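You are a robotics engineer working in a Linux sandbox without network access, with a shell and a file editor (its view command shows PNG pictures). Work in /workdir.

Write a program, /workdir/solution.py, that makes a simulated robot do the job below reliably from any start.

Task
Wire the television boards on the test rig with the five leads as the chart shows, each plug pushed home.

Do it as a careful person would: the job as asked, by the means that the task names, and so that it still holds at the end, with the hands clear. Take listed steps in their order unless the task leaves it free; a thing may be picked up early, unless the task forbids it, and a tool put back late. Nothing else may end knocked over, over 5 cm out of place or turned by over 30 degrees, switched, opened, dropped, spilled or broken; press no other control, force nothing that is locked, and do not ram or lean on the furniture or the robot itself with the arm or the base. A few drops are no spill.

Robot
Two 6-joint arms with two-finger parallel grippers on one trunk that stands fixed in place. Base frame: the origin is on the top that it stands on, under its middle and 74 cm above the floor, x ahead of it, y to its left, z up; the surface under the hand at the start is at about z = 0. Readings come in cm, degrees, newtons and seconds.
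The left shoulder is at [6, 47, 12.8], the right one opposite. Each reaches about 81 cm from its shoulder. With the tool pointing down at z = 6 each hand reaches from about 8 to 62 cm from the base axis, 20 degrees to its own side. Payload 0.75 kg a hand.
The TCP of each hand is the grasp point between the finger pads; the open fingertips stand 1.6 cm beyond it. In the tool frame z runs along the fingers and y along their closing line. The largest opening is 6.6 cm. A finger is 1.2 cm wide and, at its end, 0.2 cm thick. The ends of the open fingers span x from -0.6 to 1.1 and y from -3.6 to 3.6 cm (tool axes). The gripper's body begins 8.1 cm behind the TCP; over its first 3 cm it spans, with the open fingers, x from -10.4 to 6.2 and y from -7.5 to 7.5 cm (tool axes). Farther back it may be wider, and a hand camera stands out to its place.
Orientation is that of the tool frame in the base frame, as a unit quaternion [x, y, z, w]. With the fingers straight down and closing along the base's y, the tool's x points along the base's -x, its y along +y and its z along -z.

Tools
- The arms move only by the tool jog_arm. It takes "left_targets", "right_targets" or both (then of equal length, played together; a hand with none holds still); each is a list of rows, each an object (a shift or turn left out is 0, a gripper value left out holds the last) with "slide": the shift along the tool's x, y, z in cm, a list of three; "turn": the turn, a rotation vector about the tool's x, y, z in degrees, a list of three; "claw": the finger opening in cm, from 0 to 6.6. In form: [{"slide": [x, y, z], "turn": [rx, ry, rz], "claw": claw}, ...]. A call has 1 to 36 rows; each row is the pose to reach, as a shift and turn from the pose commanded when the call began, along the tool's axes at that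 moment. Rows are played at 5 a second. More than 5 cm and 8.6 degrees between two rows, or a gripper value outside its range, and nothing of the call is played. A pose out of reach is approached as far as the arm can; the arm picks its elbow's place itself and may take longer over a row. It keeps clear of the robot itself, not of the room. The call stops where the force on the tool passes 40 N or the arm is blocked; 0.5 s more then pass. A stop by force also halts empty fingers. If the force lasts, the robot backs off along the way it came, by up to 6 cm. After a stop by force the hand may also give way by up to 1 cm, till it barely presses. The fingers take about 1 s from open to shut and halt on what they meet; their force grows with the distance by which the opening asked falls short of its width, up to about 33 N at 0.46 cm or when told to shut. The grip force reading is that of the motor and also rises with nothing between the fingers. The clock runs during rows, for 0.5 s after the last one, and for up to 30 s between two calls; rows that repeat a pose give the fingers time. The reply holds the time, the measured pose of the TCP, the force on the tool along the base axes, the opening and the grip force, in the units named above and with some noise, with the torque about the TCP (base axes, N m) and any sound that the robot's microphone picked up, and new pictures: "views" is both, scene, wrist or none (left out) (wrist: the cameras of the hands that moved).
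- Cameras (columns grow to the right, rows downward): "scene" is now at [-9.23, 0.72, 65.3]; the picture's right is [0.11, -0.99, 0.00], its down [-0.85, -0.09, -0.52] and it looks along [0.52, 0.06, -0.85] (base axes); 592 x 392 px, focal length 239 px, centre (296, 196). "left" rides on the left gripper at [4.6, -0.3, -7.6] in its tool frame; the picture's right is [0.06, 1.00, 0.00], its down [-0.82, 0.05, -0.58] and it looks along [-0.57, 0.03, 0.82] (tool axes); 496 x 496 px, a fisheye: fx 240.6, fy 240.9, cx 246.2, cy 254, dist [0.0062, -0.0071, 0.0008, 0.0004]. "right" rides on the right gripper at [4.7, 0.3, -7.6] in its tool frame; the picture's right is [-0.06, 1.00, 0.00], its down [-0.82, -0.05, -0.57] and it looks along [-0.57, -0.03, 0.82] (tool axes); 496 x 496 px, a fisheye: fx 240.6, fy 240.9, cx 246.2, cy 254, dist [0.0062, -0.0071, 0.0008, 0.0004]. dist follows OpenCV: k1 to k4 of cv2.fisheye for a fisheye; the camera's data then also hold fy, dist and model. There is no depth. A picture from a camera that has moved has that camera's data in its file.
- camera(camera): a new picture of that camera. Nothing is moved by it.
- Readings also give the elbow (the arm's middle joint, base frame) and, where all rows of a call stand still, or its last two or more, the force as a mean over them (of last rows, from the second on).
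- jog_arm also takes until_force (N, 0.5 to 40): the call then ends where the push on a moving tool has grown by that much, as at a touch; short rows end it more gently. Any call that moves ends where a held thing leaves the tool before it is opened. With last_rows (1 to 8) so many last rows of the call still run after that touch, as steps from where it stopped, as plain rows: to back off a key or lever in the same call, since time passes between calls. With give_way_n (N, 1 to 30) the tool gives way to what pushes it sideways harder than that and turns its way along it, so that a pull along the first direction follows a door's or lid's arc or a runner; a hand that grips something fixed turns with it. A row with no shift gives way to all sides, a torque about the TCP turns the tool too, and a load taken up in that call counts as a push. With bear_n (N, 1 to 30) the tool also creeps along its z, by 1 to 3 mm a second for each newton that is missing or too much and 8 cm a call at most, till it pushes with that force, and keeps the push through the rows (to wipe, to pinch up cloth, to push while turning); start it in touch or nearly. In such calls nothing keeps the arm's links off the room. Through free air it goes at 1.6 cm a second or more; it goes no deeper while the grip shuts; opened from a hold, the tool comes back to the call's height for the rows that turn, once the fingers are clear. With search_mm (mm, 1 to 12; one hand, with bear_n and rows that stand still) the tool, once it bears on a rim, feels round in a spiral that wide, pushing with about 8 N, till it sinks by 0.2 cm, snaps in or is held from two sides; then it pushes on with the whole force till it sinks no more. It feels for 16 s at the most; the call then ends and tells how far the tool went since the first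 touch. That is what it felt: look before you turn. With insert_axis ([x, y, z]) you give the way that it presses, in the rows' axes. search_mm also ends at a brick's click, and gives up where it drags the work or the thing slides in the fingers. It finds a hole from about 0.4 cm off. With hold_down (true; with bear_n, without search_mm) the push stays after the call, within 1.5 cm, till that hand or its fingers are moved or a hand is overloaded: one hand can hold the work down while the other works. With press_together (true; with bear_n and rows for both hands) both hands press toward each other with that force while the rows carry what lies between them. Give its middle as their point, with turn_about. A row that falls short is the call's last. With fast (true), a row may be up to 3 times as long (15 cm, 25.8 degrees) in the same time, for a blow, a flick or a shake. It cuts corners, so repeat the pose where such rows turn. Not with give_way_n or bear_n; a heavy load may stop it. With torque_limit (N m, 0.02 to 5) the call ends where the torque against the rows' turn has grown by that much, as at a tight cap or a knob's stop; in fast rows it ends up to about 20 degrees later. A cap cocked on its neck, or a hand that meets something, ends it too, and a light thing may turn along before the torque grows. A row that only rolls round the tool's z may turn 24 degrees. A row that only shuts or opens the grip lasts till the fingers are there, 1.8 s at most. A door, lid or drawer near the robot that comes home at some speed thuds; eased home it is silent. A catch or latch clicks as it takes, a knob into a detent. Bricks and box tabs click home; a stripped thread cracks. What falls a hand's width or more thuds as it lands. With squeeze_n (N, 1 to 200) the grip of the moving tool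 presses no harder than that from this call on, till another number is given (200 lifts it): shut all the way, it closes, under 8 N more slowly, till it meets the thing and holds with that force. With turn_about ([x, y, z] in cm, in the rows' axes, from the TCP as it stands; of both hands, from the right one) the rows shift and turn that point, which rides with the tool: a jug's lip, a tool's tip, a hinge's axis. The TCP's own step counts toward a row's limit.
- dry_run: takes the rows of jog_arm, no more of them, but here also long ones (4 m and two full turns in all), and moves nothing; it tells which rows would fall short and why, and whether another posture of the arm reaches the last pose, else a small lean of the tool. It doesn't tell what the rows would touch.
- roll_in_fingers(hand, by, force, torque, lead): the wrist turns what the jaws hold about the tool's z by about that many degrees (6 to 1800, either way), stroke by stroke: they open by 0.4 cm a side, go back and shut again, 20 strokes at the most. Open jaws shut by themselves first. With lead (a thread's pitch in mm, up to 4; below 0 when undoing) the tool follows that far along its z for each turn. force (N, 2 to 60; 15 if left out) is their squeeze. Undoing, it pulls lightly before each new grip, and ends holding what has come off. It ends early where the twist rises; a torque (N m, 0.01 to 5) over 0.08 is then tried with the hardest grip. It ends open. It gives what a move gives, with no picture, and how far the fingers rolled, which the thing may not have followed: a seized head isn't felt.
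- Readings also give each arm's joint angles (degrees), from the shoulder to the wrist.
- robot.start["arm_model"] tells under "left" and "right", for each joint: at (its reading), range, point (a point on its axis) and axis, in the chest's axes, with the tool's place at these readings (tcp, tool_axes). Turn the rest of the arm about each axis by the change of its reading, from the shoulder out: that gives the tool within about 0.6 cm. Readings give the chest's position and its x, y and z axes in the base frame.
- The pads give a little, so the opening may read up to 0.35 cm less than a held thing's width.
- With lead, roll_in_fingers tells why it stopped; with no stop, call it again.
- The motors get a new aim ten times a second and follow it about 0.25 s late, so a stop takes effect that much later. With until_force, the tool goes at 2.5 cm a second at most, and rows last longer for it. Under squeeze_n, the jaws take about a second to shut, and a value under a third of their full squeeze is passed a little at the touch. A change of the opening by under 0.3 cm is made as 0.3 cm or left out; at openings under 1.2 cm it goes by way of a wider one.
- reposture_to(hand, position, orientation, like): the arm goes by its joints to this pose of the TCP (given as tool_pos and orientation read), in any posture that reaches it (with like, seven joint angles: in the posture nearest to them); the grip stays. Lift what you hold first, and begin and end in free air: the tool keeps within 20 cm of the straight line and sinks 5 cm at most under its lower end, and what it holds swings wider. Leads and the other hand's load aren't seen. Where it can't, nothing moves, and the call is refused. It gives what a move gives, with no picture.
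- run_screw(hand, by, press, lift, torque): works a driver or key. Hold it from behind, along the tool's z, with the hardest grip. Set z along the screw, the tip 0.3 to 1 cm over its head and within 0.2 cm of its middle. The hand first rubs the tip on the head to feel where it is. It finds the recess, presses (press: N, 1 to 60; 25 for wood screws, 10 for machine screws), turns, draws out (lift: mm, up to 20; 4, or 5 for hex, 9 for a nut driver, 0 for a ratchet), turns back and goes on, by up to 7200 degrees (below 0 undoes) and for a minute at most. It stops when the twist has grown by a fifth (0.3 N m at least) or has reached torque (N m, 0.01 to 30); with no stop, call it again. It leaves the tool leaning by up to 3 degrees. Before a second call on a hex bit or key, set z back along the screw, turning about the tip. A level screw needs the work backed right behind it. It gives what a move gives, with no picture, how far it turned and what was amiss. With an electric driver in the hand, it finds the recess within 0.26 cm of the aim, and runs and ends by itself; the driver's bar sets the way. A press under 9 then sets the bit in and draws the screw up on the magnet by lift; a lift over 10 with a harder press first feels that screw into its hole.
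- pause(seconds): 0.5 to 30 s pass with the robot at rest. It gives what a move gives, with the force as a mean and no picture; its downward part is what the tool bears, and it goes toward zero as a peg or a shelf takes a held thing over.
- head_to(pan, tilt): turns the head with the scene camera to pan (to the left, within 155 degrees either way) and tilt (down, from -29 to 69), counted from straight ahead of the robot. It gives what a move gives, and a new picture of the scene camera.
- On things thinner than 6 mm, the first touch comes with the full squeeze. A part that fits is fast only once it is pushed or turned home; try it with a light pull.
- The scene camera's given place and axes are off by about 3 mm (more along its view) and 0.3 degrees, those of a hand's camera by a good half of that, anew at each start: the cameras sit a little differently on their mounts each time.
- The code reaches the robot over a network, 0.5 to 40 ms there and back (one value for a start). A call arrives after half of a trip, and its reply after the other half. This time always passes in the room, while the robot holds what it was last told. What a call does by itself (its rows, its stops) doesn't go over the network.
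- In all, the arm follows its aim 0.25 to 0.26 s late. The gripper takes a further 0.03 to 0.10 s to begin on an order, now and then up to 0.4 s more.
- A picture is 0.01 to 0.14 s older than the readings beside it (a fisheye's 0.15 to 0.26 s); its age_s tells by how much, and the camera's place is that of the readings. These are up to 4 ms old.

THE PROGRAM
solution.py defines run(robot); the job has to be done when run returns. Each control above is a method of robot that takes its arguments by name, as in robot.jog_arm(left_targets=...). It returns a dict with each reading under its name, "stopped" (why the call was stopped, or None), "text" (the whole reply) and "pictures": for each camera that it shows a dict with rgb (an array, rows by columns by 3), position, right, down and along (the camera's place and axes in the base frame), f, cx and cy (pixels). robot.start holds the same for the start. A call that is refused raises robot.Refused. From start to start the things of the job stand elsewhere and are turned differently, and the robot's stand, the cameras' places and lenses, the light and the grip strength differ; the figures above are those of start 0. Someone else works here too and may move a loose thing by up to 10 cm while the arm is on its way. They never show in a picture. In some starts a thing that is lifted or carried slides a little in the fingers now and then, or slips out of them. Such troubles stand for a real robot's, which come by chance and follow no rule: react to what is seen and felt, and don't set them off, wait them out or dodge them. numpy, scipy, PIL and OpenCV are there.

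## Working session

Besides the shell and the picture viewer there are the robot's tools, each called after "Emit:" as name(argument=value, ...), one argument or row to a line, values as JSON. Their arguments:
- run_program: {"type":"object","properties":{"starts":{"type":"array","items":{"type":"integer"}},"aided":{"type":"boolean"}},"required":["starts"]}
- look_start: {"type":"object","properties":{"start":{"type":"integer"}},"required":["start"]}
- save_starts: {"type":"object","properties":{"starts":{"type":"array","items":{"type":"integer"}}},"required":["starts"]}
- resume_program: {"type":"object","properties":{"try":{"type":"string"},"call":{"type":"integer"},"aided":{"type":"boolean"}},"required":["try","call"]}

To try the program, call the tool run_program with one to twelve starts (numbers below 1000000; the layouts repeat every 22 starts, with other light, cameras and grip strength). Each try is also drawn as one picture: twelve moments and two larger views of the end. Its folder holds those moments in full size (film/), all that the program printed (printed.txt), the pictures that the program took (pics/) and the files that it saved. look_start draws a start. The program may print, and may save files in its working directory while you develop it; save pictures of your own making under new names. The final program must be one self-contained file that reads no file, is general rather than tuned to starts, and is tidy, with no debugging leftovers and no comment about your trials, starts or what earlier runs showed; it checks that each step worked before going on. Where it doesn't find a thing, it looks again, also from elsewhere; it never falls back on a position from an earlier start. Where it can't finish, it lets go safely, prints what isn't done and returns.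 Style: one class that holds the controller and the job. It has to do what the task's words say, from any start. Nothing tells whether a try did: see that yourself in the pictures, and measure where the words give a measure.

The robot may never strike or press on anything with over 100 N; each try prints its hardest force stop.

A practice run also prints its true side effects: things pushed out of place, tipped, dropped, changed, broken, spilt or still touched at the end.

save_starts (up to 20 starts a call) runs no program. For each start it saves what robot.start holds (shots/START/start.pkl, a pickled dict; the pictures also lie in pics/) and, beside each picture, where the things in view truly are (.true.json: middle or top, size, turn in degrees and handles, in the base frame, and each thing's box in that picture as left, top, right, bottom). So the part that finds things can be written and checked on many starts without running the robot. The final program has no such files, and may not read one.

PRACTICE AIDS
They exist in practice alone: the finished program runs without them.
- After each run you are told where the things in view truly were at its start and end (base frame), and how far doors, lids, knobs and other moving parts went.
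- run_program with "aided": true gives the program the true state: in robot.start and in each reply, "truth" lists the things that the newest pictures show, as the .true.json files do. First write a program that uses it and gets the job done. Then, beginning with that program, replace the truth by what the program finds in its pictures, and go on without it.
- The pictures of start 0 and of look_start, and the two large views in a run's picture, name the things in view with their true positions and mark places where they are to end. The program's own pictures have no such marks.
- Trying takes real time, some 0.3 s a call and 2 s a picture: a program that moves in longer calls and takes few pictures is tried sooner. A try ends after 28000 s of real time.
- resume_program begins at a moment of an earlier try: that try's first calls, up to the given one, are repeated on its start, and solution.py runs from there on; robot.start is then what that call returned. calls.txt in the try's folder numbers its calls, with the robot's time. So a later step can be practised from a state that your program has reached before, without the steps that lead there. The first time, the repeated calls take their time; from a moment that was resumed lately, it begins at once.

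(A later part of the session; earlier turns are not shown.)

```bash
cd /workdir && wc -l src/* && cat src/10_head.py
```

```text
  634 src/10_head.py
  255 src/20_class.py
  430 src/30_job.py
 1319 total
"""Wire the television boards on the test rig as the chart shows.

The head camera reads the chart and finds the rig and the loose plugs.  The hand
cameras then do the fine work: a model of the rig's edges tells where the hand
truly is, and a model of the plug tells how the plug lies or is held.

Lengths are in cm, angles in radians unless named otherwise, poses are 4 x 4
matrices.  The job is done in the rig's frame: x = 0 is the plane of the
sockets' faces with x pointing into them, y = 0 the middle of the main board and
z = 0 the table.  A plug's frame sits in the middle of its body, x toward its tip.
"""
from collections import Counter
from functools import lru_cache
from types import SimpleNamespace

import cv2
import numpy as np
from numpy.lib.stride_tricks import sliding_window_view
from scipy.ndimage import gaussian_filter1d
from scipy.signal import find_peaks
from scipy.spatial.transform import Rotation

DEG = np.pi / 180
HANDS = ("left", "right")

# The rig; sockets are counted from the left, as on the chart.
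SOCKET_Y = (29.41, 21.05, 15.14, 7.82, 2.61, -2.61, -7.82, -14.15, -20.36, -26.17)
WIDE_SOCKETS = (2, 3, 6, 7)
MOUTH_Z = 3.83
FACE_X = 0.08  # where a held plug's tip is seen to be when it meets a socket's mouth
HOME_X = -1.0  # where a plug is once it is home
RIG_ENDS = (-31.0, 35.5)
NAME_PLATES = ((26.04, 32.82), (11.96, 24.24), (-10.09, 10.09),
               (-16.84, -11.40), (-22.66, -18.04), (-28.50, -23.84))

# The leads: the hue of each as a direction among the colours, and its plugs' widths.
HUES = {"red": (2, -1, -1), "yellow": (1.05, 0.8, -1.85), "green": (-1.3, 1.7, -0.4),
        "blue": (-1.35, -0.3, 1.65), "black": None}
BODY_WIDTH = {"red": 1.4, "yellow": 1.4, "green": 1.4, "blue": 1.7, "black": 1.7}
BODY_HALF_HEIGHT = 0.5
TIP_END = 1.7
YAWS = np.arange(-180, 180, 7.5) * DEG  # the headings under which a plug is sought
LOOP_LENGTH = 15.0  # how far a lead's loop reaches behind its plugs

# The ways a loose plug may lie, the first one flat, the others held up by cords: rise, roll and nose-down pitch.
LIES = ((0, 0, 0), (0.4, 0, 18), (0.3, 18, 0), (0.3, -18, 0), (0.4, 0, -15), (1.0, 0, 35), (2.2, 0, 20))

# A finger's outline as its hand camera sees it: tool axes, y counted from the pad.
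FINGER_HEEL, FINGER_TOE = (0.848, 0.034, 1.764), (-0.138, -0.009, 1.644)
FINGER_FRONT, FINGER_BACK = (-2.864, 0.755, -5.882), (1.636, 2.07, -2.46)
FINGER_OUTLINE = (FINGER_BACK, FINGER_HEEL, FINGER_TOE, FINGER_FRONT, (-2.2, 0.75, -7.6),
                  (1.6, 3.3, -7.6), (2.4, 3.2, -5.4), (2.2, 4.2, -3.4))

# The joints from shoulder to wrist: stiffness (N cm per radian), half the play that friction leaves, and the
# sag under the arm's weight; the last two with the tool 45 cm from the shoulder, and their growth per 15 cm more.
JOINT_STIFFNESS = np.array([1.28, 5.5, 4.3, 1.15, 2.4, 0.15]) * 100 / DEG
JOINT_PLAY = np.array([[0.19, 0.68, 0.38, 0.08, 0.11, 0.13], [0, 0.24, 0.06, 0, 0, 0]]) * DEG
JOINT_SAG = np.array([[0, -0.74, -0.70, -0.17, 0, 0], [0, -0.41, 0.04, 0, 0, 0]]) * DEG

# How far an arm's readings may be off: joint zeros, the rig's place and turn,
# and a rest at the tool that holds only near the pose where it was seen.
ERROR_SPREAD = np.r_[np.array([0.7, 0.7, 0.7, 3.5, 3.5, 3.5]) * DEG, 0.8, 0.8, 0.3, 1.2 * DEG,
                     0.14, 0.14, 0.14, 0.45 * DEG, 0.45 * DEG, 0.45 * DEG]

OPEN = 6.6
TRAVEL_Z = 13.0
SURVEY_Z = 18.0
CARRY_Z = 6.2  # a plug carried this high clears the leads that are plugged in
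CORD_ROOM = 5.0  # what the fingers need beside a lead that is plugged in
BASE_ROOM = 23.0  # nearer than this to its own base, a hand may not get down to the table
STAND_OFF = 1.8  # this far before a socket, a held plug's pale tip shows against the dark gap under it
TILT = 15 * DEG  # forward lean of the fingers, which lets the hand camera see the sockets' faces


# ---------------------------------------------------------------- poses

def pose(shift=(0, 0, 0), turn=(0, 0, 0)):
    """The pose with this origin and this rotation vector."""
    matrix = np.eye(4)
    matrix[:3, :3] = cv2.Rodrigues(np.array(turn, float))[0]
    matrix[:3, 3] = shift
    return matrix


def framed(origin, axes):
    """The pose with this origin and these three axes."""
    return pose(origin, Rotation.from_matrix(np.transpose(axes)).as_rotvec())


def twist(matrix):
    """A pose's origin and rotation vector as one vector of six."""
    return np.r_[matrix[:3, 3], Rotation.from_matrix(matrix[:3, :3]).as_rotvec()]


def inverse(matrix):
    result = np.eye(4)
    result[:3, :3] = matrix[:3, :3].T
    result[:3, 3] = -matrix[:3, :3].T @ matrix[:3, 3]
    return result


def apply(matrix, points):
    return np.asarray(points, float) @ matrix[:3, :3].T + matrix[:3, 3]


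def heading(matrix):
    """The turn of a pose about the vertical, taken from its y axis."""
    return np.arctan2(-matrix[0, 1], matrix[1, 1])


def hand_pose(point, yaw=0.0, tilt=TILT):
    """The tool at a point, fingers down and leaning forward, its camera behind them."""
    return pose(point, (0, 0, yaw)) @ pose(turn=(0, np.pi - tilt, 0))


def grip_pose(tilt):
    """The tool in a plug's frame: the fingertips beside its body, their heels level with its underside."""
    heel, toe = apply(hand_pose((0, 0, 0), tilt=tilt), (FINGER_HEEL, FINGER_TOE))
    return hand_pose((-0.08 - (heel[0] + toe[0]) / 2, 0, 0.03 - BODY_HALF_HEIGHT - min(heel[2], toe[2])), tilt=tilt)


def home_pose(socket):
    return pose((HOME_X, SOCKET_Y[socket], MOUTH_Z))


def squared(plug):
    """A plug's pose without the slight roll and pitch that are no more than a fit's noise."""
    return pose(plug[:3, 3], (0, 0, heading(plug))) if plug[2, 2] > np.cos(7 * DEG) else plug


def apart(first, second):
    """The distance between two poses over the table."""
    return np.hypot(*(first[:2, 3] - second[:2, 3]))


def in_loop(point, plugs):
    """Whether a point lies inside the loop that a loose lead makes behind these two plugs."""
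    corners = [apply(plug, (x, 0, 0))[:2] for plug in plugs for x in (0, -LOOP_LENGTH)]
    hull = cv2.convexHull(np.array(corners, np.float32)) if len(plugs) == 2 else None
    return hull is not None and cv2.pointPolygonTest(hull, tuple(map(float, point[:2])), True) > -0.7


def centred(plug):
    """A plug's pose in the tool's frame once the closing fingers have squared it up."""
    along = unit(plug[:3, 0] * (1, 0, 1))
    return framed(plug[:3, 3] * (1, 0, 1), [along, (0, 1, 0), np.cross(along, (0, 1, 0))])


def between(start, end, share):
    step = twist(inverse(start) @ end) * share
    return start @ pose(step[:3], step[3:])


def steps_between(start, end, length, angle):
    """The poses after each of the equal steps, no longer than given, that lead from start to end."""
    whole = twist(inverse(start) @ end)
    count = int(np.ceil(max(np.linalg.norm(whole[:3]) / length, np.linalg.norm(whole[3:]) / angle, 1)))
    return [between(start, end, (k + 1) / count) for k in range(count)]


def as_row(step):
    """A step of the tool as a row for jog_arm."""
    step = twist(step)
    return {"slide": step[:3].tolist(), "turn": (step[3:] / DEG).tolist()}


def unit(vectors):
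    vectors = np.asarray(vectors, float)
    return vectors / np.maximum(np.linalg.norm(vectors, axis=-1, keepdims=True), 1e-12)


# ---------------------------------------------------------------- pictures

def camera_pose(picture):
    """The camera's pose in the base frame, as given with the picture."""
    return framed(picture["position"], [picture["right"], picture["down"], picture["along"]])


def project(picture, points):
    """The pixels of points given in the camera's frame."""
    focal = np.array([picture["f"], picture.get("fy", picture["f"])])
    centre = np.array([picture["cx"], picture["cy"]])
    if picture.get("model") != "fisheye":
        return points[..., :2] / np.maximum(points[..., 2:], 1e-3) * focal + centre
    radius = np.maximum(np.hypot(points[..., 0], points[..., 1]), 1e-9)
    angle = np.arctan2(radius, points[..., 2])
    bent = angle * np.polyval([*picture["dist"][::-1], 1.0], angle ** 2)
    return points[..., :2] * (bent / radius)[..., None] * focal + centre


def sample(image, pixels, interpolation=cv2.INTER_LINEAR):
    """An image's values on a grid of pixel positions; zero outside it."""
    pixels = pixels.astype(np.float32)
    return cv2.remap(image, pixels[..., 0], pixels[..., 1], interpolation)


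def ramp(values, low, high):
    return np.clip((values - low) / (high - low), 0, 1)


def closed(image, size):
    """An image with its dark gaps filled that are narrower than so many pixels."""
    return cv2.morphologyEx(image, cv2.MORPH_CLOSE, cv2.getStructuringElement(cv2.MORPH_ELLIPSE, (round(size) | 1,) * 2))


def make_view(picture, camera, clear):
    """A picture with its camera's pose and the mask of its usable pixels, white balanced."""
    rgb = picture["rgb"].astype(np.float32)
    usable = rgb[clear]
    level = usable.mean(1)
    pale = (level > np.percentile(level, 40)) & (np.ptp(usable, axis=1) < 0.3 * level) & (usable.max(1) < 252)
    white = np.median(usable[pale] if pale.sum() > 200 else usable, axis=0)
    rgb *= 160 / np.maximum(white, 1)
    return SimpleNamespace(picture=picture, camera=camera, clear=clear, rgb=rgb, grey=rgb.mean(2))


def plane_view(view, frame, xs, ys):
    """A view's colours and usable mask on the grid xs by ys of a frame's plane z = 0."""
    grid = np.stack(np.broadcast_arrays(xs[:, None], ys[None, :], 0.0), -1)
    pixels = project(view.picture, apply(inverse(view.camera) @ frame, grid))
    return sample(view.rgb, pixels), sample(view.clear.astype(np.float32), pixels) > 0.99


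def tint(rgb, colour):
    """How much of a lead's hue each pixel holds (for black: how dark it is), in grey levels."""
    if HUES[colour] is None:
        return -rgb.mean(-1)
    return rgb @ unit(HUES[colour]).astype(np.float32)


def saturation(rgb, colour):
    """A pixel's tint relative to its brightness, less what it holds of other hues."""
    level = rgb.mean(-1)
    chroma = np.linalg.norm(rgb - level[..., None], axis=-1)
    along = tint(rgb, colour)
    across = np.sqrt(np.maximum(chroma ** 2 - along ** 2, 0))
    return (along - 1.2 * across) / (level + 25)


# ---------------------------------------------------------------- edge models

def edge_rows(start, end, faces, inward, spacing, channel=0, weight=1.0):
    """Sample points of one edge: place, direction, both faces' normals, brighter side, channel, weight."""
    start, end = np.array(start, float), np.array(end, float)
    count = max(1, round(np.linalg.norm(end - start) / spacing))
    return [np.r_[start + (end - start) * (k + 1) / (count + 1), unit(end - start), *faces, inward, channel, weight]
            for k in range(count)]


def box_rows(box, spacing, open_back=False, **kind):
    """The edges of a box that is brighter than what lies around it."""
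    box, axes, rows = np.array(box, float), np.eye(3), []
    for first, second in ((1, 2), (0, 2), (0, 1)):
        for i, j in ((0, 0), (0, 1), (1, 0), (1, 1)):
            if open_back is not False and first == 0 and i == open_back:
                continue
            ends = box.copy()
            ends[:, first], ends[:, second] = box[i, first], box[j, second]
            faces = (axes[first] * (2 * i - 1), axes[second] * (2 * j - 1))
            rows += edge_rows(*ends, faces, -faces[0] - faces[1], spacing, **kind)
    return rows


def edge_model(rows, boxes=()):
    rows = np.array(rows)
    return SimpleNamespace(points=rows[:, :3], along=rows[:, 3:6], faces=rows[:, 6:12].reshape(-1, 2, 3),
                           inward=rows[:, 12:15], channel=rows[:, 15].astype(int), weight=rows[:, 16],
                           boxes=np.array(boxes, float).reshape(-1, 2, 3))


def rig_model(plugged=()):
    """The sockets, their label blocks and the name plates; plugs in the given sockets hide a part."""
    rows, boxes = [], []
    flat = ((-1, 0, 0), (1, 0, 0))
    for socket, y in enumerate(SOCKET_Y):
        block, label = ((0, y - 1.05, 3.0), (1.49, y + 1.05, 4.68)), ((1.49, y - 2.27, 3.0), (3.06, y + 2.27, 4.64))
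        rows += box_rows(block, 0.4, open_back=1) + box_rows(label, 0.5, weight=0.8)
        boxes += [block, label]
        half = 0.634 if socket in WIDE_SOCKETS else 0.478
        for side in (-1, 1):
            z = MOUTH_Z + side * 0.322
            rows += edge_rows((0, y - half, z), (0, y + half, z), flat, (0, 0, side), 0.25, weight=1.5)
            rows += edge_rows((0, y + side * half, 3.51), (0, y + side * half, 4.15), flat, (0, side, 0), 0.3, weight=1.5)
        if socket in plugged:
            boxes += [((-2.2, y - 0.95, 3.25), (-0.03, y + 0.95, 4.45)), ((-6, y - 0.5, 3.0), (-2.2, y + 0.5, 4.2))]
    for low, high in NAME_PLATES:
        rows += edge_rows((0.395, low, 0.94), (0.395, high, 0.94), flat, (0, 0, -1), 0.6, weight=0.8)
        for y, side in ((low, 1), (high, -1)):
            rows += edge_rows((0.395, y, 0.05), (0.395, y, 0.9), flat, (0, side, 0), 0.4, weight=0.8)
    return edge_model(rows, boxes)


def plug_model(colour, seated=False):
    """A plug's body, told by its tint (channel 1), and its pale tip unless a socket hides that."""
    half = BODY_WIDTH[colour] / 2
    body = ((-0.985, -half + 0.015, -0.475), (0.985, half - 0.015, 0.475))
    tip = ((0.985, -half + 0.3, -0.215), (TIP_END, half - 0.3, 0.215))
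    sleeve = ((-2.5, -0.4, -0.36), (-0.985, 0.4, 0.36))
    rows = box_rows(body, 0.22, channel=1) + ([] if seated else box_rows(tip, 0.22, open_back=0))
    return edge_model(rows, (body, tip, sleeve))


def finger_points(points, opening, side):
    return (np.array(points, float) + (0, opening / 2, 0)) * (1, side, 1)


def finger_model(opening):
    """The dark fingers' outlines in the tool's frame."""
    rows, flat = [], ((1, 0, 0), (-1, 0, 0))
    for side in (-1, 1):
        back, heel, toe, front = finger_points(FINGER_OUTLINE[:4], opening, side)
        rows += edge_rows(toe, front, flat, (0, -side, 0), 0.5) + edge_rows(heel, toe, flat, (0, -side, 0), 0.4)
        rows += edge_rows(heel, 0.85 * back + 0.15 * heel, flat, (0, side, 0), 0.35)
    return edge_model(rows)


def lens_mask(picture):
    """The pixels that a camera's lens covers."""
    rows, columns = np.indices(picture["rgb"].shape[:2])
    if picture.get("model") != "fisheye":
        return rows >= 0
    return np.hypot(columns - picture["cx"], rows - picture["cy"]) < 255


def hand_mask(picture, mount, opening, margin=2):
    """The pixels of a hand camera that the hand itself leaves free."""
    covered = np.zeros(picture["rgb"].shape[:2], np.uint8)
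    for side in (-1, 1):
        corners = finger_points(FINGER_OUTLINE, opening, side)
        outline = np.linspace(corners, np.roll(corners, -1, 0), 12, axis=1).reshape(-1, 3)
        cv2.fillPoly(covered, [project(picture, apply(inverse(mount), outline)).round().astype(np.int32)], 1)
< truncated lines 337-377 >
... model.along[index])) - pixels
    inward = project(view.picture, apply(to_camera, points + 0.01 * model.inward[index])) - pixels
    normals = unit(along[:, ::-1] * (1, -1))
    normals *= np.where((normals * inward).sum(1) < 0, -1, 1)[:, None]
    return index, pixels, normals, facing[index].min(1) < 0.12


def edge_offsets(channels, which, pixels, normals, signed, reach):
    """For each point, how far along its normal the nearest clear edge lies, and that edge's slope."""
    steps = np.arange(-reach - 3, reach + 3.01, 0.5)
    sideways = np.linspace(-1.8, 1.8, 4)[None, None, :, None] * (normals[:, ::-1] * (1, -1))[:, None, None]
    grid = (pixels[:, None, None] + steps[None, :, None, None] * normals[:, None, None] + sideways)
    profiles = np.array([sample(image, grid.reshape(len(pixels), -1, 2), cv2.INTER_CUBIC) for image in channels])
    rows = np.arange(len(pixels))
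    profiles = profiles[np.where(signed, which, 0), rows].reshape(len(pixels), len(steps), -1).mean(2)
    slope = 2 * gaussian_filter1d(profiles, 1.6, axis=1, order=1)
    slope = np.where(signed[:, None], slope, np.abs(slope))
    middle = slope[:, 1:-1]
    peaks = (middle >= slope[:, :-2]) & (middle > slope[:, 2:]) & (np.abs(steps[1:-1]) <= reach) & (middle > 0)
    merit = np.where(peaks, np.sqrt(np.abs(middle)) * np.exp(-(steps[1:-1] / reach) ** 2), 0)
    best = merit.argmax(1) + 1
    before, peak, after = slope[rows, best - 1], slope[rows, best], slope[rows, best + 1]
    offsets = steps[best] + 0.25 * (before - after) / np.minimum(before - 2 * peak + after, -1e-6)
    found = merit.max(1) > 0
    return np.where(found, offsets, 0), np.where(found, peak, 0)


def best_shift(channels, clear, model, edges, span, rolls):
    """The pixels to which a shift and one of the rolls best lay the edge points on the picture's edges."""
    index, pixels, normals, signed = edges
    slopes = []
    for image in channels:
        smooth = cv2.GaussianBlur(image, (0, 0), 1.2)
        slopes.append([np.pad(cv2.Sobel(smooth, cv2.CV_32F, *order) * clear / 8, span + 40) for order in ((1, 0), (0, 1))])
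    middle, size = pixels.mean(0), 2 * span + 1
    near = 1 - 0.15 * (np.hypot(*(np.indices((size, size)) - span)) / span) ** 2
    best_score, best_pixels = -np.inf, pixels
    for roll in rolls:
        rolled = middle + (pixels - middle) @ pose(turn=(0, 0, roll))[:2, :2].T
        score = np.zeros((size, size), np.float32)
        for k, (u, v), normal, known in zip(index, rolled.round().astype(int) + 40, normals, signed):
            across, down = (part[v:v + size, u:u + size] for part in slopes[model.channel[k] if known else 0])
            slope = np.tanh((across * normal[0] + down * normal[1]) / 9)
            score += model.weight[k] * (slope if known else 0.5 * np.abs(slope))
        score *= near
        if score.max() > best_score:
            v, u = np.unravel_index(score.argmax(), score.shape)
            best_score, best_pixels = score.max(), rolled + (u - span, v - span)
    return best_pixels


def fit_model(view, model, place, prior, channels=None, clear=None, span=0, rolls=(0,), reaches=(4, 3, 2, 2)):
    """The twist that lays a model on a view's edges.

    place(twist) gives the pose that takes the model into the camera's frame, and prior is the
    twist's covariance.  With span, the model is first sought that many pixels around.  The
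    result holds the twist, its covariance, and the number and share of edge points that agree.
    """
    channels = channels or [view.grey]
    clear = view.clear if clear is None else clear
    stiffness, state = np.linalg.inv(prior), np.zeros(6)
    result = SimpleNamespace(twist=state, covariance=prior, count=0, share=0.0)

    def settle(state, points, pixels, normals, weights, scale):
        def misses(state):
            return ((project(view.picture, apply(place(state), points)) - pixels) * normals).sum(1)
        for _ in range(3):
            miss = misses(state)
            slopes = np.array([(misses(state + step) - miss) / 1e-5 for step in np.eye(6) * 1e-5])
            trust = weights / (1 + (miss / scale) ** 2) / 0.7 ** 2
            information = (slopes * trust) @ slopes.T + stiffness
            state = state - np.linalg.solve(information, slopes @ (trust * miss) + stiffness @ state)
        return state, np.linalg.inv(information), misses(state)

    for reach in ((None,) if span else ()) + tuple(reaches):
        index, pixels, normals, signed = edges = visible_edges(view, model, place(state), clear)
        if len(index) < 8:
            return result
        points = model.points[index]
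        if reach is None:
            moved = best_shift(channels, clear, model, edges, span, rolls)
            both = np.repeat(np.eye(2), len(index), 0)
            weights = np.full(len(both), 2 / len(index))
            state = settle(state, np.r_[points, points], np.r_[moved, moved], both, weights, 1e3)[0]
            continue
        offsets, slopes = edge_offsets(channels, model.channel[index], pixels, normals, signed, reach)
        weights = model.weight[index] * ramp(slopes, 1.5, 10) * np.where(signed, 1, 0.6)
        state, covariance, miss = settle(state, points, pixels + offsets[:, None] * normals, normals, weights, reach / 3.5)
    count = np.count_nonzero((np.abs(miss) < 1.0) & (slopes > 3) & signed)
    return SimpleNamespace(twist=state, covariance=covariance, count=count, share=count / max(signed.sum(), 1))


def fit_plug(view, colour, guess, spread, seated=False, **search):
    """The fit and pose of a plug near a guess; spread is the doubt along the plug's axes and, in degrees, about them."""
    to_camera = inverse(view.camera) @ guess
    prior = np.diag(np.square(np.multiply(spread, (1, 1, 1, DEG, DEG, DEG))))
    fit = fit_model(view, plug_model(colour, seated), lambda x: to_camera @ pose(x[:3], x[3:]), prior,
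                    [view.grey, tint(view.rgb, colour)], **search)
    fit.pose = guess @ pose(fit.twist[:3], fit.twist[3:])
    return fit


# ---------------------------------------------------------------- finding things

def find_rig(view):
    """The rig's pose in the frame of the view's camera pose, from its blue main board and its edges."""
    xs, ys = np.arange(15, 70, 0.25), np.arange(-45, 45, 0.25)
    rgb, _ = plane_view(view, pose((0, 0, 3.0)), xs, ys)
    blue = ((rgb[..., 2] - rgb[..., 0]) / (rgb.mean(2) + 25) > 0.25).astype(np.uint8)
    blue = cv2.morphologyEx(cv2.morphologyEx(blue, cv2.MORPH_CLOSE, np.ones((5, 5))), cv2.MORPH_OPEN, np.ones((7, 7)))
    count, labels, stats, _ = cv2.connectedComponentsWithStats(blue)
    if count < 2:
        return None
    rows, columns = np.nonzero(labels == 1 + stats[1:, cv2.CC_STAT_AREA].argmax())
    if not 17 < np.ptp(ys[columns]) < 25:
        return None
    guess = pose((np.percentile(xs[rows], 98) - 11.3, (ys[columns].min() + ys[columns].max()) / 2, 0))
    to_camera = inverse(view.camera) @ guess
    prior = np.diag(np.square((2, 2, 0.01, 1e-4, 1e-4, 8 * DEG)))
    fit = fit_model(view, rig_model(), lambda x: to_camera @ pose(x[:3], x[3:]), prior,
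                    span=7, rolls=np.arange(-8, 8.1, 1.0) * DEG, reaches=(1.5, 1.5))
    return guess @ pose(fit.twist[:3], fit.twist[3:]) if fit.share > 0.3 else None


def read_chart(view):
    """Each lead's two sockets, from the chart's rows in which all ten line ends run side by side."""
    chart = pose((15, 0, 0), (0, -55 * DEG, 0))
    rgb, _ = plane_view(view, chart, np.arange(5, 24, 0.25), np.arange(48, -48, -0.15))
    rgb = cv2.blur(rgb, (1, 4))
    paper = cv2.morphologyEx(rgb, cv2.MORPH_CLOSE, np.ones((1, 17)))
    coloured, votes = [colour for colour in HUES if HUES[colour]], Counter()
    for row in cv2.blur((paper - rgb) / np.maximum(paper, 100), (5, 1)):
        inks = row[find_peaks(row.max(1), height=0.15, distance=14)[0]]
        for first in range(len(inks) - len(SOCKET_Y) + 1):
            ink = inks[first:first + len(SOCKET_Y)]
            tints = np.array([tint(-ink, colour) for colour in coloured]) / ink.max(1)
            palest = np.argsort(tints.max(0))[:2]
            ports = tuple("black" if socket in palest else coloured[best] for socket, best in enumerate(tints.argmax(0)))
            votes[ports] += all(ports.count(colour) == 2 for colour in HUES)
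    ports, count = max(votes.items(), key=lambda vote: vote[1], default=((), 0))
    if count < 3 or count < 0.7 * sum(votes.values()):
        return None
    return {colour: [socket for socket, port in enumerate(ports) if port == colour] for colour in HUES}


@lru_cache
def plug_kernels(colour, step):
    """For each of YAWS, the masks of a plug from above: its body, the shape around that, and its tip."""
    reach = np.arange(-round(3.2 / step), round(3.2 / step) + 1) * step
    x, y = (part.reshape(-1, 1) for part in np.meshgrid(reach, reach, indexing="ij"))
    along, across = x * np.cos(YAWS) + y * np.sin(YAWS), np.abs(y * np.cos(YAWS) - x * np.sin(YAWS))
    half = BODY_WIDTH[colour] / 2

    def strip(back, front, inner, outer):
        mask = ramp(np.min([along - back, front - along, across - inner, outer - across], axis=0), -step / 2, step / 2)
        return mask / mask.sum(0)

    cord = strip(-2.9, -1.3, -1, 0.2) - strip(-2.9, -1.5, 0.65, 1.1)
    shape = 0.35 * cord - 0.6 * strip(-0.9, 0.9, half + 0.35, half + 0.8) - 0.3 * strip(1.35, 2.4, -1, half)
    return strip(-0.85, 0.85, -1, half - 0.12), shape, strip(1.2, 1.65, -1, half - 0.35)


def lead_map(view, colour, frame, xs, ys):
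    """On a grid in a frame's plane: how surely each cell shows a lead's colour, and its lightness against the table."""
    step = xs[1] - xs[0]
    rgb, seen = plane_view(view, frame, xs, ys)
    x, y, _ = np.moveaxis(apply(frame, np.stack(np.broadcast_arrays(xs[:, None], ys[None, :], 0.0), -1)), -1, 0)
    seen &= (x < 0.3) | (y < RIG_ENDS[0]) | (y > RIG_ENDS[1])
    grey = np.where(seen, rgb.mean(2), 0).astype(np.float32)
    table = closed(cv2.morphologyEx(grey, cv2.MORPH_OPEN, np.ones((round(1.1 / step) | 1,) * 2)), 3.2 / step)
    light = grey / np.maximum(table, 20)
    if HUES[colour] is None:
        match = ramp(1 - light, 0.12, 0.38) * (1 - ramp(np.ptp(rgb, axis=2) / (grey + 25), 0.16, 0.3))
    else:
        match = ramp(saturation(rgb, colour), 0.03, 0.15)
    return (match * seen).astype(np.float32), light


def find_plugs(view, colour, xs, ys):
    """The plugs of a colour that lie on the table within the grid xs by ys, as (score, pose), best first."""
    step = round(xs[1] - xs[0], 3)
    match, light = lead_map(view, colour, pose((0, 0, 0.7)), xs, ys)
    pale = ramp(light, 0.8, 1.3) * (1 - match)
    match = np.maximum(match, 0.9 * closed(match, (BODY_WIDTH[colour] + 0.2) / step))  # glare leaves only a body's outline
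    i, j = np.nonzero(cv2.blur(match, (round(1.1 / step) | 1,) * 2) > 0.6)
    body, shape, tip = plug_kernels(colour, step)
    size = round(np.sqrt(len(body)))
    windows = [sliding_window_view(np.pad(image, size // 2), (size, size)) for image in (match, pale)]
    scores, found = np.zeros((len(i), len(YAWS))), []
    for batch in np.array_split(np.arange(len(i)), len(i) // 1000 + 1):
        match, pale = (window[i[batch], j[batch]].reshape(-1, size ** 2) for window in windows)
        filled = match @ body
        scores[batch] = np.where(filled > 0.6, filled + match @ shape + 0.25 * pale @ tip, 0)
    while scores.max(initial=0) > 0.75 and len(found) < 5:
        cell, yaw = np.unravel_index(scores.argmax(), scores.shape)
        found.append((scores[cell, yaw], pose((xs[i[cell]], ys[j[cell]], BODY_HALF_HEIGHT), (0, 0, YAWS[yaw]))))
        scores[np.hypot(i - i[cell], j - j[cell]) * step < 1.8] = 0
    return found


def at_height(view, point, z):
    """The point at height z that a view shows in the same place as the given one."""
    eye = view.camera[:3, 3]
    return eye + (point - eye) * (eye[2] - z) / (eye[2] - point[2])


def fit_loose_plug(view, colour, flat):
    """The best fit among the ways to lie that look like this flat pose from the camera."""
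    best = None
    for rise, roll, pitch in LIES:
        place = at_height(view, flat[:3, 3], flat[2, 3] + rise)
        guess = pose(place, (0, 0, heading(flat))) @ pose(turn=(roll * DEG, pitch * DEG, 0))
        spread = (0.3, 0.3, 0.12, 5, 3, 8) if best is None else (0.4, 0.4, 0.45, 9, 9, 8)
        fit = fit_plug(view, colour, guess, spread, span=6, rolls=np.arange(-8, 9, 4) * DEG, reaches=(3, 2, 2))
        fit.merit = fit.share if best is None else fit.share - 0.08
        if best is None or fit.merit > best.merit:
            best = fit
        if best.merit > 0.85:
            break
    return best


def spot_plugs(view, colour, centre, radius):
    """The fits of the loose plugs of a colour that a hand camera shows around a place, best first."""
    xs = np.arange(centre[0] - radius, min(centre[0] + radius, 7), 0.13)
    ys = np.arange(centre[1] - radius, centre[1] + radius, 0.13)
    fits = []
    for score, flat in find_plugs(view, colour, xs, ys):
        fit = fit_loose_plug(view, colour, flat)
        fit.score, fit.merit = score, score + fit.merit
        fit.flat = pose(at_height(view, fit.pose[:3, 3], BODY_HALF_HEIGHT), (0, 0, heading(fit.pose)))
        if fit.count >= 16 and fit.merit > 1.75:
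            fits.append(fit)
    return sorted(fits, key=lambda fit: -fit.merit)


def lies_over(view, colour, plug, other):
    """Whether the cord behind a plug of this colour is seen to pass over the cord of the other colour."""
    xs, ys, maps, runs = np.arange(-LOOP_LENGTH, -1.2, 0.06), np.arange(-5, 5, 0.06), [], []
    for cord in (colour, other):
        match = cv2.GaussianBlur(lead_map(view, cord, squared(plug) @ pose((0, 0, -0.1)), xs, ys)[0], (0, 0), 1)
        around = np.zeros_like(match)
        for angle in np.arange(0, 180, 10) * DEG:
            shifts = np.outer((-22, -12, 12, 22), (np.cos(angle), np.sin(angle))).round().astype(int)
            around = np.maximum(around, np.min([np.roll(match, shift, (0, 1)) for shift in shifts], axis=0))
        maps.append(match)
        runs.append(cv2.GaussianBlur(around, (0, 0), 1.5))
    crossing = runs[0] * runs[1]
    weight = np.maximum(crossing - 0.7 * crossing.max(), 0)
    return crossing.max() > 0.15 and (weight * (maps[0] - maps[1])).sum() > 0


def way_past_cords(view, plug, colours, opening):
    """How far beside a plug the fingers have to come down so that no hanging cord gets between them."""
    xs, ys = np.arange(-3, 3, 0.1), np.arange(-8, 8, 0.1)
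    above = pose((*plug[:2, 3], 3.1), (0, 0, heading(plug)))
    cords = np.zeros(len(ys), bool)
    for colour in colours:
        cords |= (lead_map(view, colour, above, xs, ys)[0][np.abs(xs + 0.7) < 1] > 0.95).mean(0) > 0.1
    for aside in sorted(np.arange(-3.6, 3.61, 0.3), key=abs):
        if not cords[np.abs(ys - aside) < opening / 2 + 0.6].any():
            return aside
    return 0.0
```

```bash
cd /workdir && cat src/20_class.py
```

```text
# ---------------------------------------------------------------- the controller and the job

class Wiring:
    """Controls both arms and does the job."""

    def __init__(self, robot):
        self.robot = robot
        self.readings = robot.start
        self.to_rig = np.eye(4)
        self.chart = {}  # each lead's two sockets, in the order of wiring
        self.loose = {}  # the fits of each lead's loose plugs in the latest survey
        self.last_seen = {}  # the ys at which to begin looking for a lead's loose plugs
        self.plugged = {}  # the colour of the plug that is home in a socket
        self.unseated = {}  # the pose of a plug that hangs in a socket without being home
        self.tries = Counter()
        self.heard = ""
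        self.arms = {hand: self.new_arm(hand) for hand in HANDS}

    # ------------------------------------------------------------ an arm's model

    def new_arm(self, hand):
        start, model = self.robot.start, self.robot.start["arm_model"][hand]
        chest = framed(start["chest position"], start["chest axes"])
        real = np.flatnonzero(np.any(model["axis"], axis=1))
        arm = SimpleNamespace(
            hand=hand, real=real, zero=np.array(model["at"])[real] * DEG,
            axes=unit(np.array(model["axis"])[real]) @ chest[:3, :3].T,
            points=apply(chest, np.array(model["point"])[real]), flange=chest @ framed(model["tcp"], model["tool_axes"]),
            error=np.zeros(len(ERROR_SPREAD)), doubt=np.diag(ERROR_SPREAD ** 2), sag=np.zeros(6),
            joints=None, anchored=False, halted=False, parked=False, held=None)
        shoulder, elbow, wrist = arm.points[[1, 2, 4]]
        arm.length = np.linalg.norm(elbow - shoulder) + np.linalg.norm(wrist - elbow)
        arm.wrist = apply(inverse(arm.flange), wrist)
        arm.command = self.read(arm)
        arm.mount = inverse(arm.command) @ camera_pose(start["pictures"][hand])
        return arm

    def kinematics(self, arm, joints):
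        """The tool's pose in the base frame, and how each joint shifts and turns it."""
        frame, axes, points = np.eye(4), [], []
        for axis, point, angle in zip(arm.axes, arm.points, joints - arm.zero):
            axes.append(frame[:3, :3] @ axis)
            points.append(apply(frame, point))
            step = pose(turn=axis * angle)
            step[:3, 3] = point - step[:3, :3] @ point
            frame = frame @ step
        tool = frame @ arm.flange
        return tool, np.r_[np.cross(axes, tool[:3, 3] - points).T, np.transpose(axes)]

    def solve(self, arm, tool, joints):
        """The joint angles near the given ones that put the tool at a pose of the base frame."""
        for _ in range(12):
            here, jacobian = self.kinematics(arm, joints)
            miss = np.r_[tool[:3, 3] - here[:3, 3], twist(tool @ inverse(here))[3:]]
            step = np.linalg.lstsq(jacobian, miss, rcond=1e-5)[0]
            joints = joints + step / max(1, np.abs(step).max() / 0.3)
            if np.abs(step).max() < 1e-3:
                break
        return joints

    def error_frames(self, error):
        """The estimated errors that come before and after an arm's joints."""
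        return pose(error[6:9], (0, 0, error[9])) @ self.to_rig, pose(error[10:13], error[13:16])

    def tool(self, arm, error=None):
        """Where the tool truly is in the rig's frame, as far as is known."""
        error = arm.error if error is None else error
        before, after = self.error_frames(error)
        return before @ self.kinematics(arm, arm.joints + error[:6])[0] @ after

    def joints_for(self, arm, tool, joints):
        """The joint readings at which the tool truly has a pose of the rig's frame."""
        before, after = self.error_frames(arm.error)
        return self.solve(arm, inverse(before) @ tool @ inverse(after), joints + arm.error[:6]) - arm.error[:6]

    def slack(self, arm, tool):
        """How much farther the arm could stretch with the tool at a pose of the rig's frame."""
        shoulder = apply(self.error_frames(arm.error)[0], arm.points[1])
        return arm.length - np.linalg.norm(apply(tool, arm.wrist) - shoulder)

    def command_for(self, arm, joints, way=0, push=(0, 0, 0)):
        """The pose to command for these joint angles.

        Each joint's aim leads by its sag, by the play that friction leaves it when it
        turns this way, and by what it takes to exert the force push (rig axes).
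        """
        tool, jacobian = self.kinematics(arm, joints)
        stretch = (np.hypot(*(tool[:2, 3] - arm.points[0, :2])) - 45) / 15
        load = jacobian[:3].T @ self.to_rig[:3, :3].T @ push / JOINT_STIFFNESS
        return self.kinematics(arm, joints + arm.sag + (1, stretch) @ (JOINT_SAG + JOINT_PLAY * way) + load)[0]

    def read(self, arm):
        """Take over an arm's latest readings; the error seen at the tool fades as it moves on."""
        name = arm.hand + "_"
        tool = pose(self.readings[name + "tool_pos"], Rotation.from_quat(self.readings[name + "orientation"]).as_rotvec())
        if arm.joints is not None:
            moved = twist(inverse(self.kinematics(arm, arm.joints)[0]) @ tool)
            keep = np.ones(len(ERROR_SPREAD))
            keep[10:] = np.exp(-0.005 - np.linalg.norm(moved[:3]) / 25 - np.linalg.norm(moved[3:]) / (60 * DEG))
            arm.error = arm.error * keep
            arm.doubt = arm.doubt * np.outer(keep, keep) + np.diag((1 - keep ** 2) * ERROR_SPREAD ** 2)
        arm.joints = self.solve(arm, tool, np.array(self.readings[name + "joint angles"])[arm.real] * DEG)
        arm.opening = self.readings[name + "width"]
        return tool

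    # ------------------------------------------------------------ moving

    def play(self, arm, commands, claw=None, **options):
        """Send commanded poses of the base frame as rows; False if the robot refused them, stopped early or fell short."""
        path = [arm.command]
        for command in commands:
            path += steps_between(path[-1], command, 4.8, 8.2 * DEG)
        for first in range(1, len(path), 36):
            rows = [as_row(inverse(arm.command) @ command) for command in path[first:first + 36]]
            if claw is not None:
                rows = [dict(row, claw=claw) for row in rows]
            try:
                self.readings = self.robot.jog_arm(**{arm.hand + "_targets": rows}, **options)
            except self.robot.Refused:
                arm.halted = True
                return False
            self.read(arm)
            self.heard += str(self.readings.get("heard") or "")
            arm.command = path[first + len(rows) - 1]
            arm.halted = bool(self.readings["stopped"]) or "out of reach" in self.readings["text"]
            if arm.halted:
                arm.command, arm.anchored = self.command_for(arm, arm.joints), False
                return False
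        return True

    def move(self, arm, *goals, pace=3.0, hold=2, push=(0, 0, 0), claw=None, **options):
        """Take the tool through poses of the rig's frame, exerting the force push."""
        path = [self.tool(arm)]
        for goal in goals:
            path += steps_between(path[-1], goal, pace, 5 * DEG)
        if np.linalg.norm(path[-1][:3, 3] - path[-2][:3, 3]) > 1:
            path.insert(-1, between(path[-2], path[-1], 0.7))
        joints, commands = arm.joints, []
        for tool in path[1:]:
            previous, joints = joints, self.joints_for(arm, tool, joints)
            way = np.clip((joints - previous) / (0.04 * DEG), -1, 1)
            commands.append(self.command_for(arm, joints, way, push))
        arm.way, arm.goal = way, joints
        return self.play(arm, commands + commands[-1:] * hold, claw, **options)

    def go(self, arm, *goals, within=0.15, tries=3, **options):
        """Move through free air and close in on the last pose; False if it isn't reached.

        What the driven joints fall short by is learnt as their sag.
        """
        for attempt in range(tries):
            if not self.move(arm, *(goals[-1:] if attempt else goals), **options):
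                return False
            short = np.clip(arm.goal - arm.joints, -0.5 * DEG, 0.5 * DEG) * (np.abs(arm.way) == 1)
            arm.sag = np.clip(arm.sag + short * (0.15 + 0.5 * ramp(np.abs(short), 0.3 * DEG, 0.5 * DEG)), -DEG, DEG)
            miss = np.linalg.norm(self.tool(arm)[:3, 3] - goals[-1][:3, 3])
            if miss < within:
                break
        reached = miss < max(0.6, 2 * within)
        arm.anchored &= reached
        return reached

    def grip(self, arm, opening):
        return self.play(arm, [arm.command] * 4, claw=opening)

    def can_reach(self, arm, *tools):
        """Whether the robot says that the tool gets to these poses of the rig's frame."""
        before, _ = self.error_frames(arm.error)
        rows, joints = [], arm.joints
        for tool in tools:
            joints = self.joints_for(arm, tool, joints)
            command = self.kinematics(arm, joints)[0]
            if np.linalg.norm(command[:3, 3] - apply(inverse(before), tool[:3, 3])) > 6:
                return False
            rows.append(as_row(inverse(arm.command) @ command))
        try:
            return not self.robot.dry_run(**{arm.hand + "_targets": rows}).get(arm.hand + " hand would fall short")
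        except self.robot.Refused:
            return False

    def anchor(self, arm):
        """In free air, command the present pose outright, so that later rows count from a known one."""
        tool = self.kinematics(arm, arm.joints)[0]
        orientation = Rotation.from_matrix(tool[:3, :3]).as_quat().tolist()
        try:
            self.readings = self.robot.reposture_to(hand=arm.hand, position=tool[:3, 3].tolist(), orientation=orientation,
                                                    like=list(self.readings[arm.hand + "_joint angles"]))
        except self.robot.Refused:
            return
        self.read(arm)
        arm.command, arm.anchored = tool, True

    def rise(self, arm):
        """Back the tool out along its fingers, then take it up to the travel height."""
        tool = self.tool(arm)
        if tool[2, 3] < TRAVEL_Z - 2:
            out = tool @ pose((0, 0, -np.clip(7 - tool[2, 3], 1, 5)))
            self.move(arm, out, pace=1.5, hold=0)
            self.go(arm, hand_pose((*out[:2, 3], TRAVEL_Z), heading(out)), within=1)
        if not arm.anchored:
            self.anchor(arm)

    def park(self, arm):
        if not arm.parked:
            self.rise(arm)
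            side = 1 if arm.hand == "left" else -1
            arm.parked = self.go(arm, self.to_rig @ hand_pose((29, 42 * side, 20), tilt=0), within=1.5, pace=4, claw=OPEN)

    def make_room(self, arm):
        """Park the other arm and lift this one clear."""
        for other in self.arms.values():
            if other is not arm:
                self.park(other)
        arm.parked = False
        self.rise(arm)

    # ------------------------------------------------------------ looking

    def look(self, arm):
        """A hand camera's view, placed in the rig's frame."""
        picture = self.robot.camera(camera=arm.hand)["pictures"][arm.hand]
        return make_view(picture, self.tool(arm) @ arm.mount, hand_mask(picture, arm.mount, arm.opening))

    def calibrate_mount(self, arm):
        """Find how a hand camera truly sits from where it sees the fingers."""
        view = self.look(arm)
        prior = np.diag(np.square([0.2] * 3 + [0.15 * DEG] * 3))
        fit = fit_model(view, finger_model(arm.opening), lambda x: inverse(arm.mount @ pose(x[:3], x[3:])), prior,
                        clear=lens_mask(view.picture), span=12, reaches=(3, 2, 2))
        if fit.share > 0.5:
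            arm.mount = arm.mount @ pose(fit.twist[:3], fit.twist[3:])
        return fit.share > 0.5

    def sight_rig(self, arm, view):
        """Correct what is known of an arm's errors, and the view's place, by the rig in the view."""
        nudges = np.eye(len(ERROR_SPREAD)) * 1e-5
        to_camera = inverse(view.camera)
        effect = np.array([twist(to_camera @ self.tool(arm, arm.error + nudge) @ arm.mount) / 1e-5 for nudge in nudges]).T
        prior = effect @ arm.doubt @ effect.T
        stray = 240 * np.sqrt(np.diag(prior)[:2].max() / 15 ** 2 + np.diag(prior)[3:5].max())
        roll = np.sqrt(prior[5, 5])
        rolls = np.arange(-round(2.5 * roll / (1.5 * DEG)), round(2.5 * roll / (1.5 * DEG)) + 1) * 1.5 * DEG
        clear = view.clear if arm.held is None else view.clear & ~plug_mask(view.picture, inverse(arm.mount) @ arm.held)
        fit = fit_model(view, rig_model(self.plugged), lambda x: inverse(pose(x[:3], x[3:])) @ to_camera, prior,
                        clear=clear, span=int(np.clip(2.5 * stray, 6, 60)), rolls=rolls,
                        reaches=(6, 4, 3, 2, 2) if stray > 8 else (3, 2, 2))
        fit.good = fit.count >= 14 and fit.share > 0.5
        if fit.good:
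            gain = arm.doubt @ effect.T @ np.linalg.inv(prior)
            arm.error = arm.error + gain @ fit.twist
            arm.doubt = arm.doubt - gain @ (prior - fit.covariance) @ gain.T
            view.camera = self.tool(arm) @ arm.mount
        return fit
```

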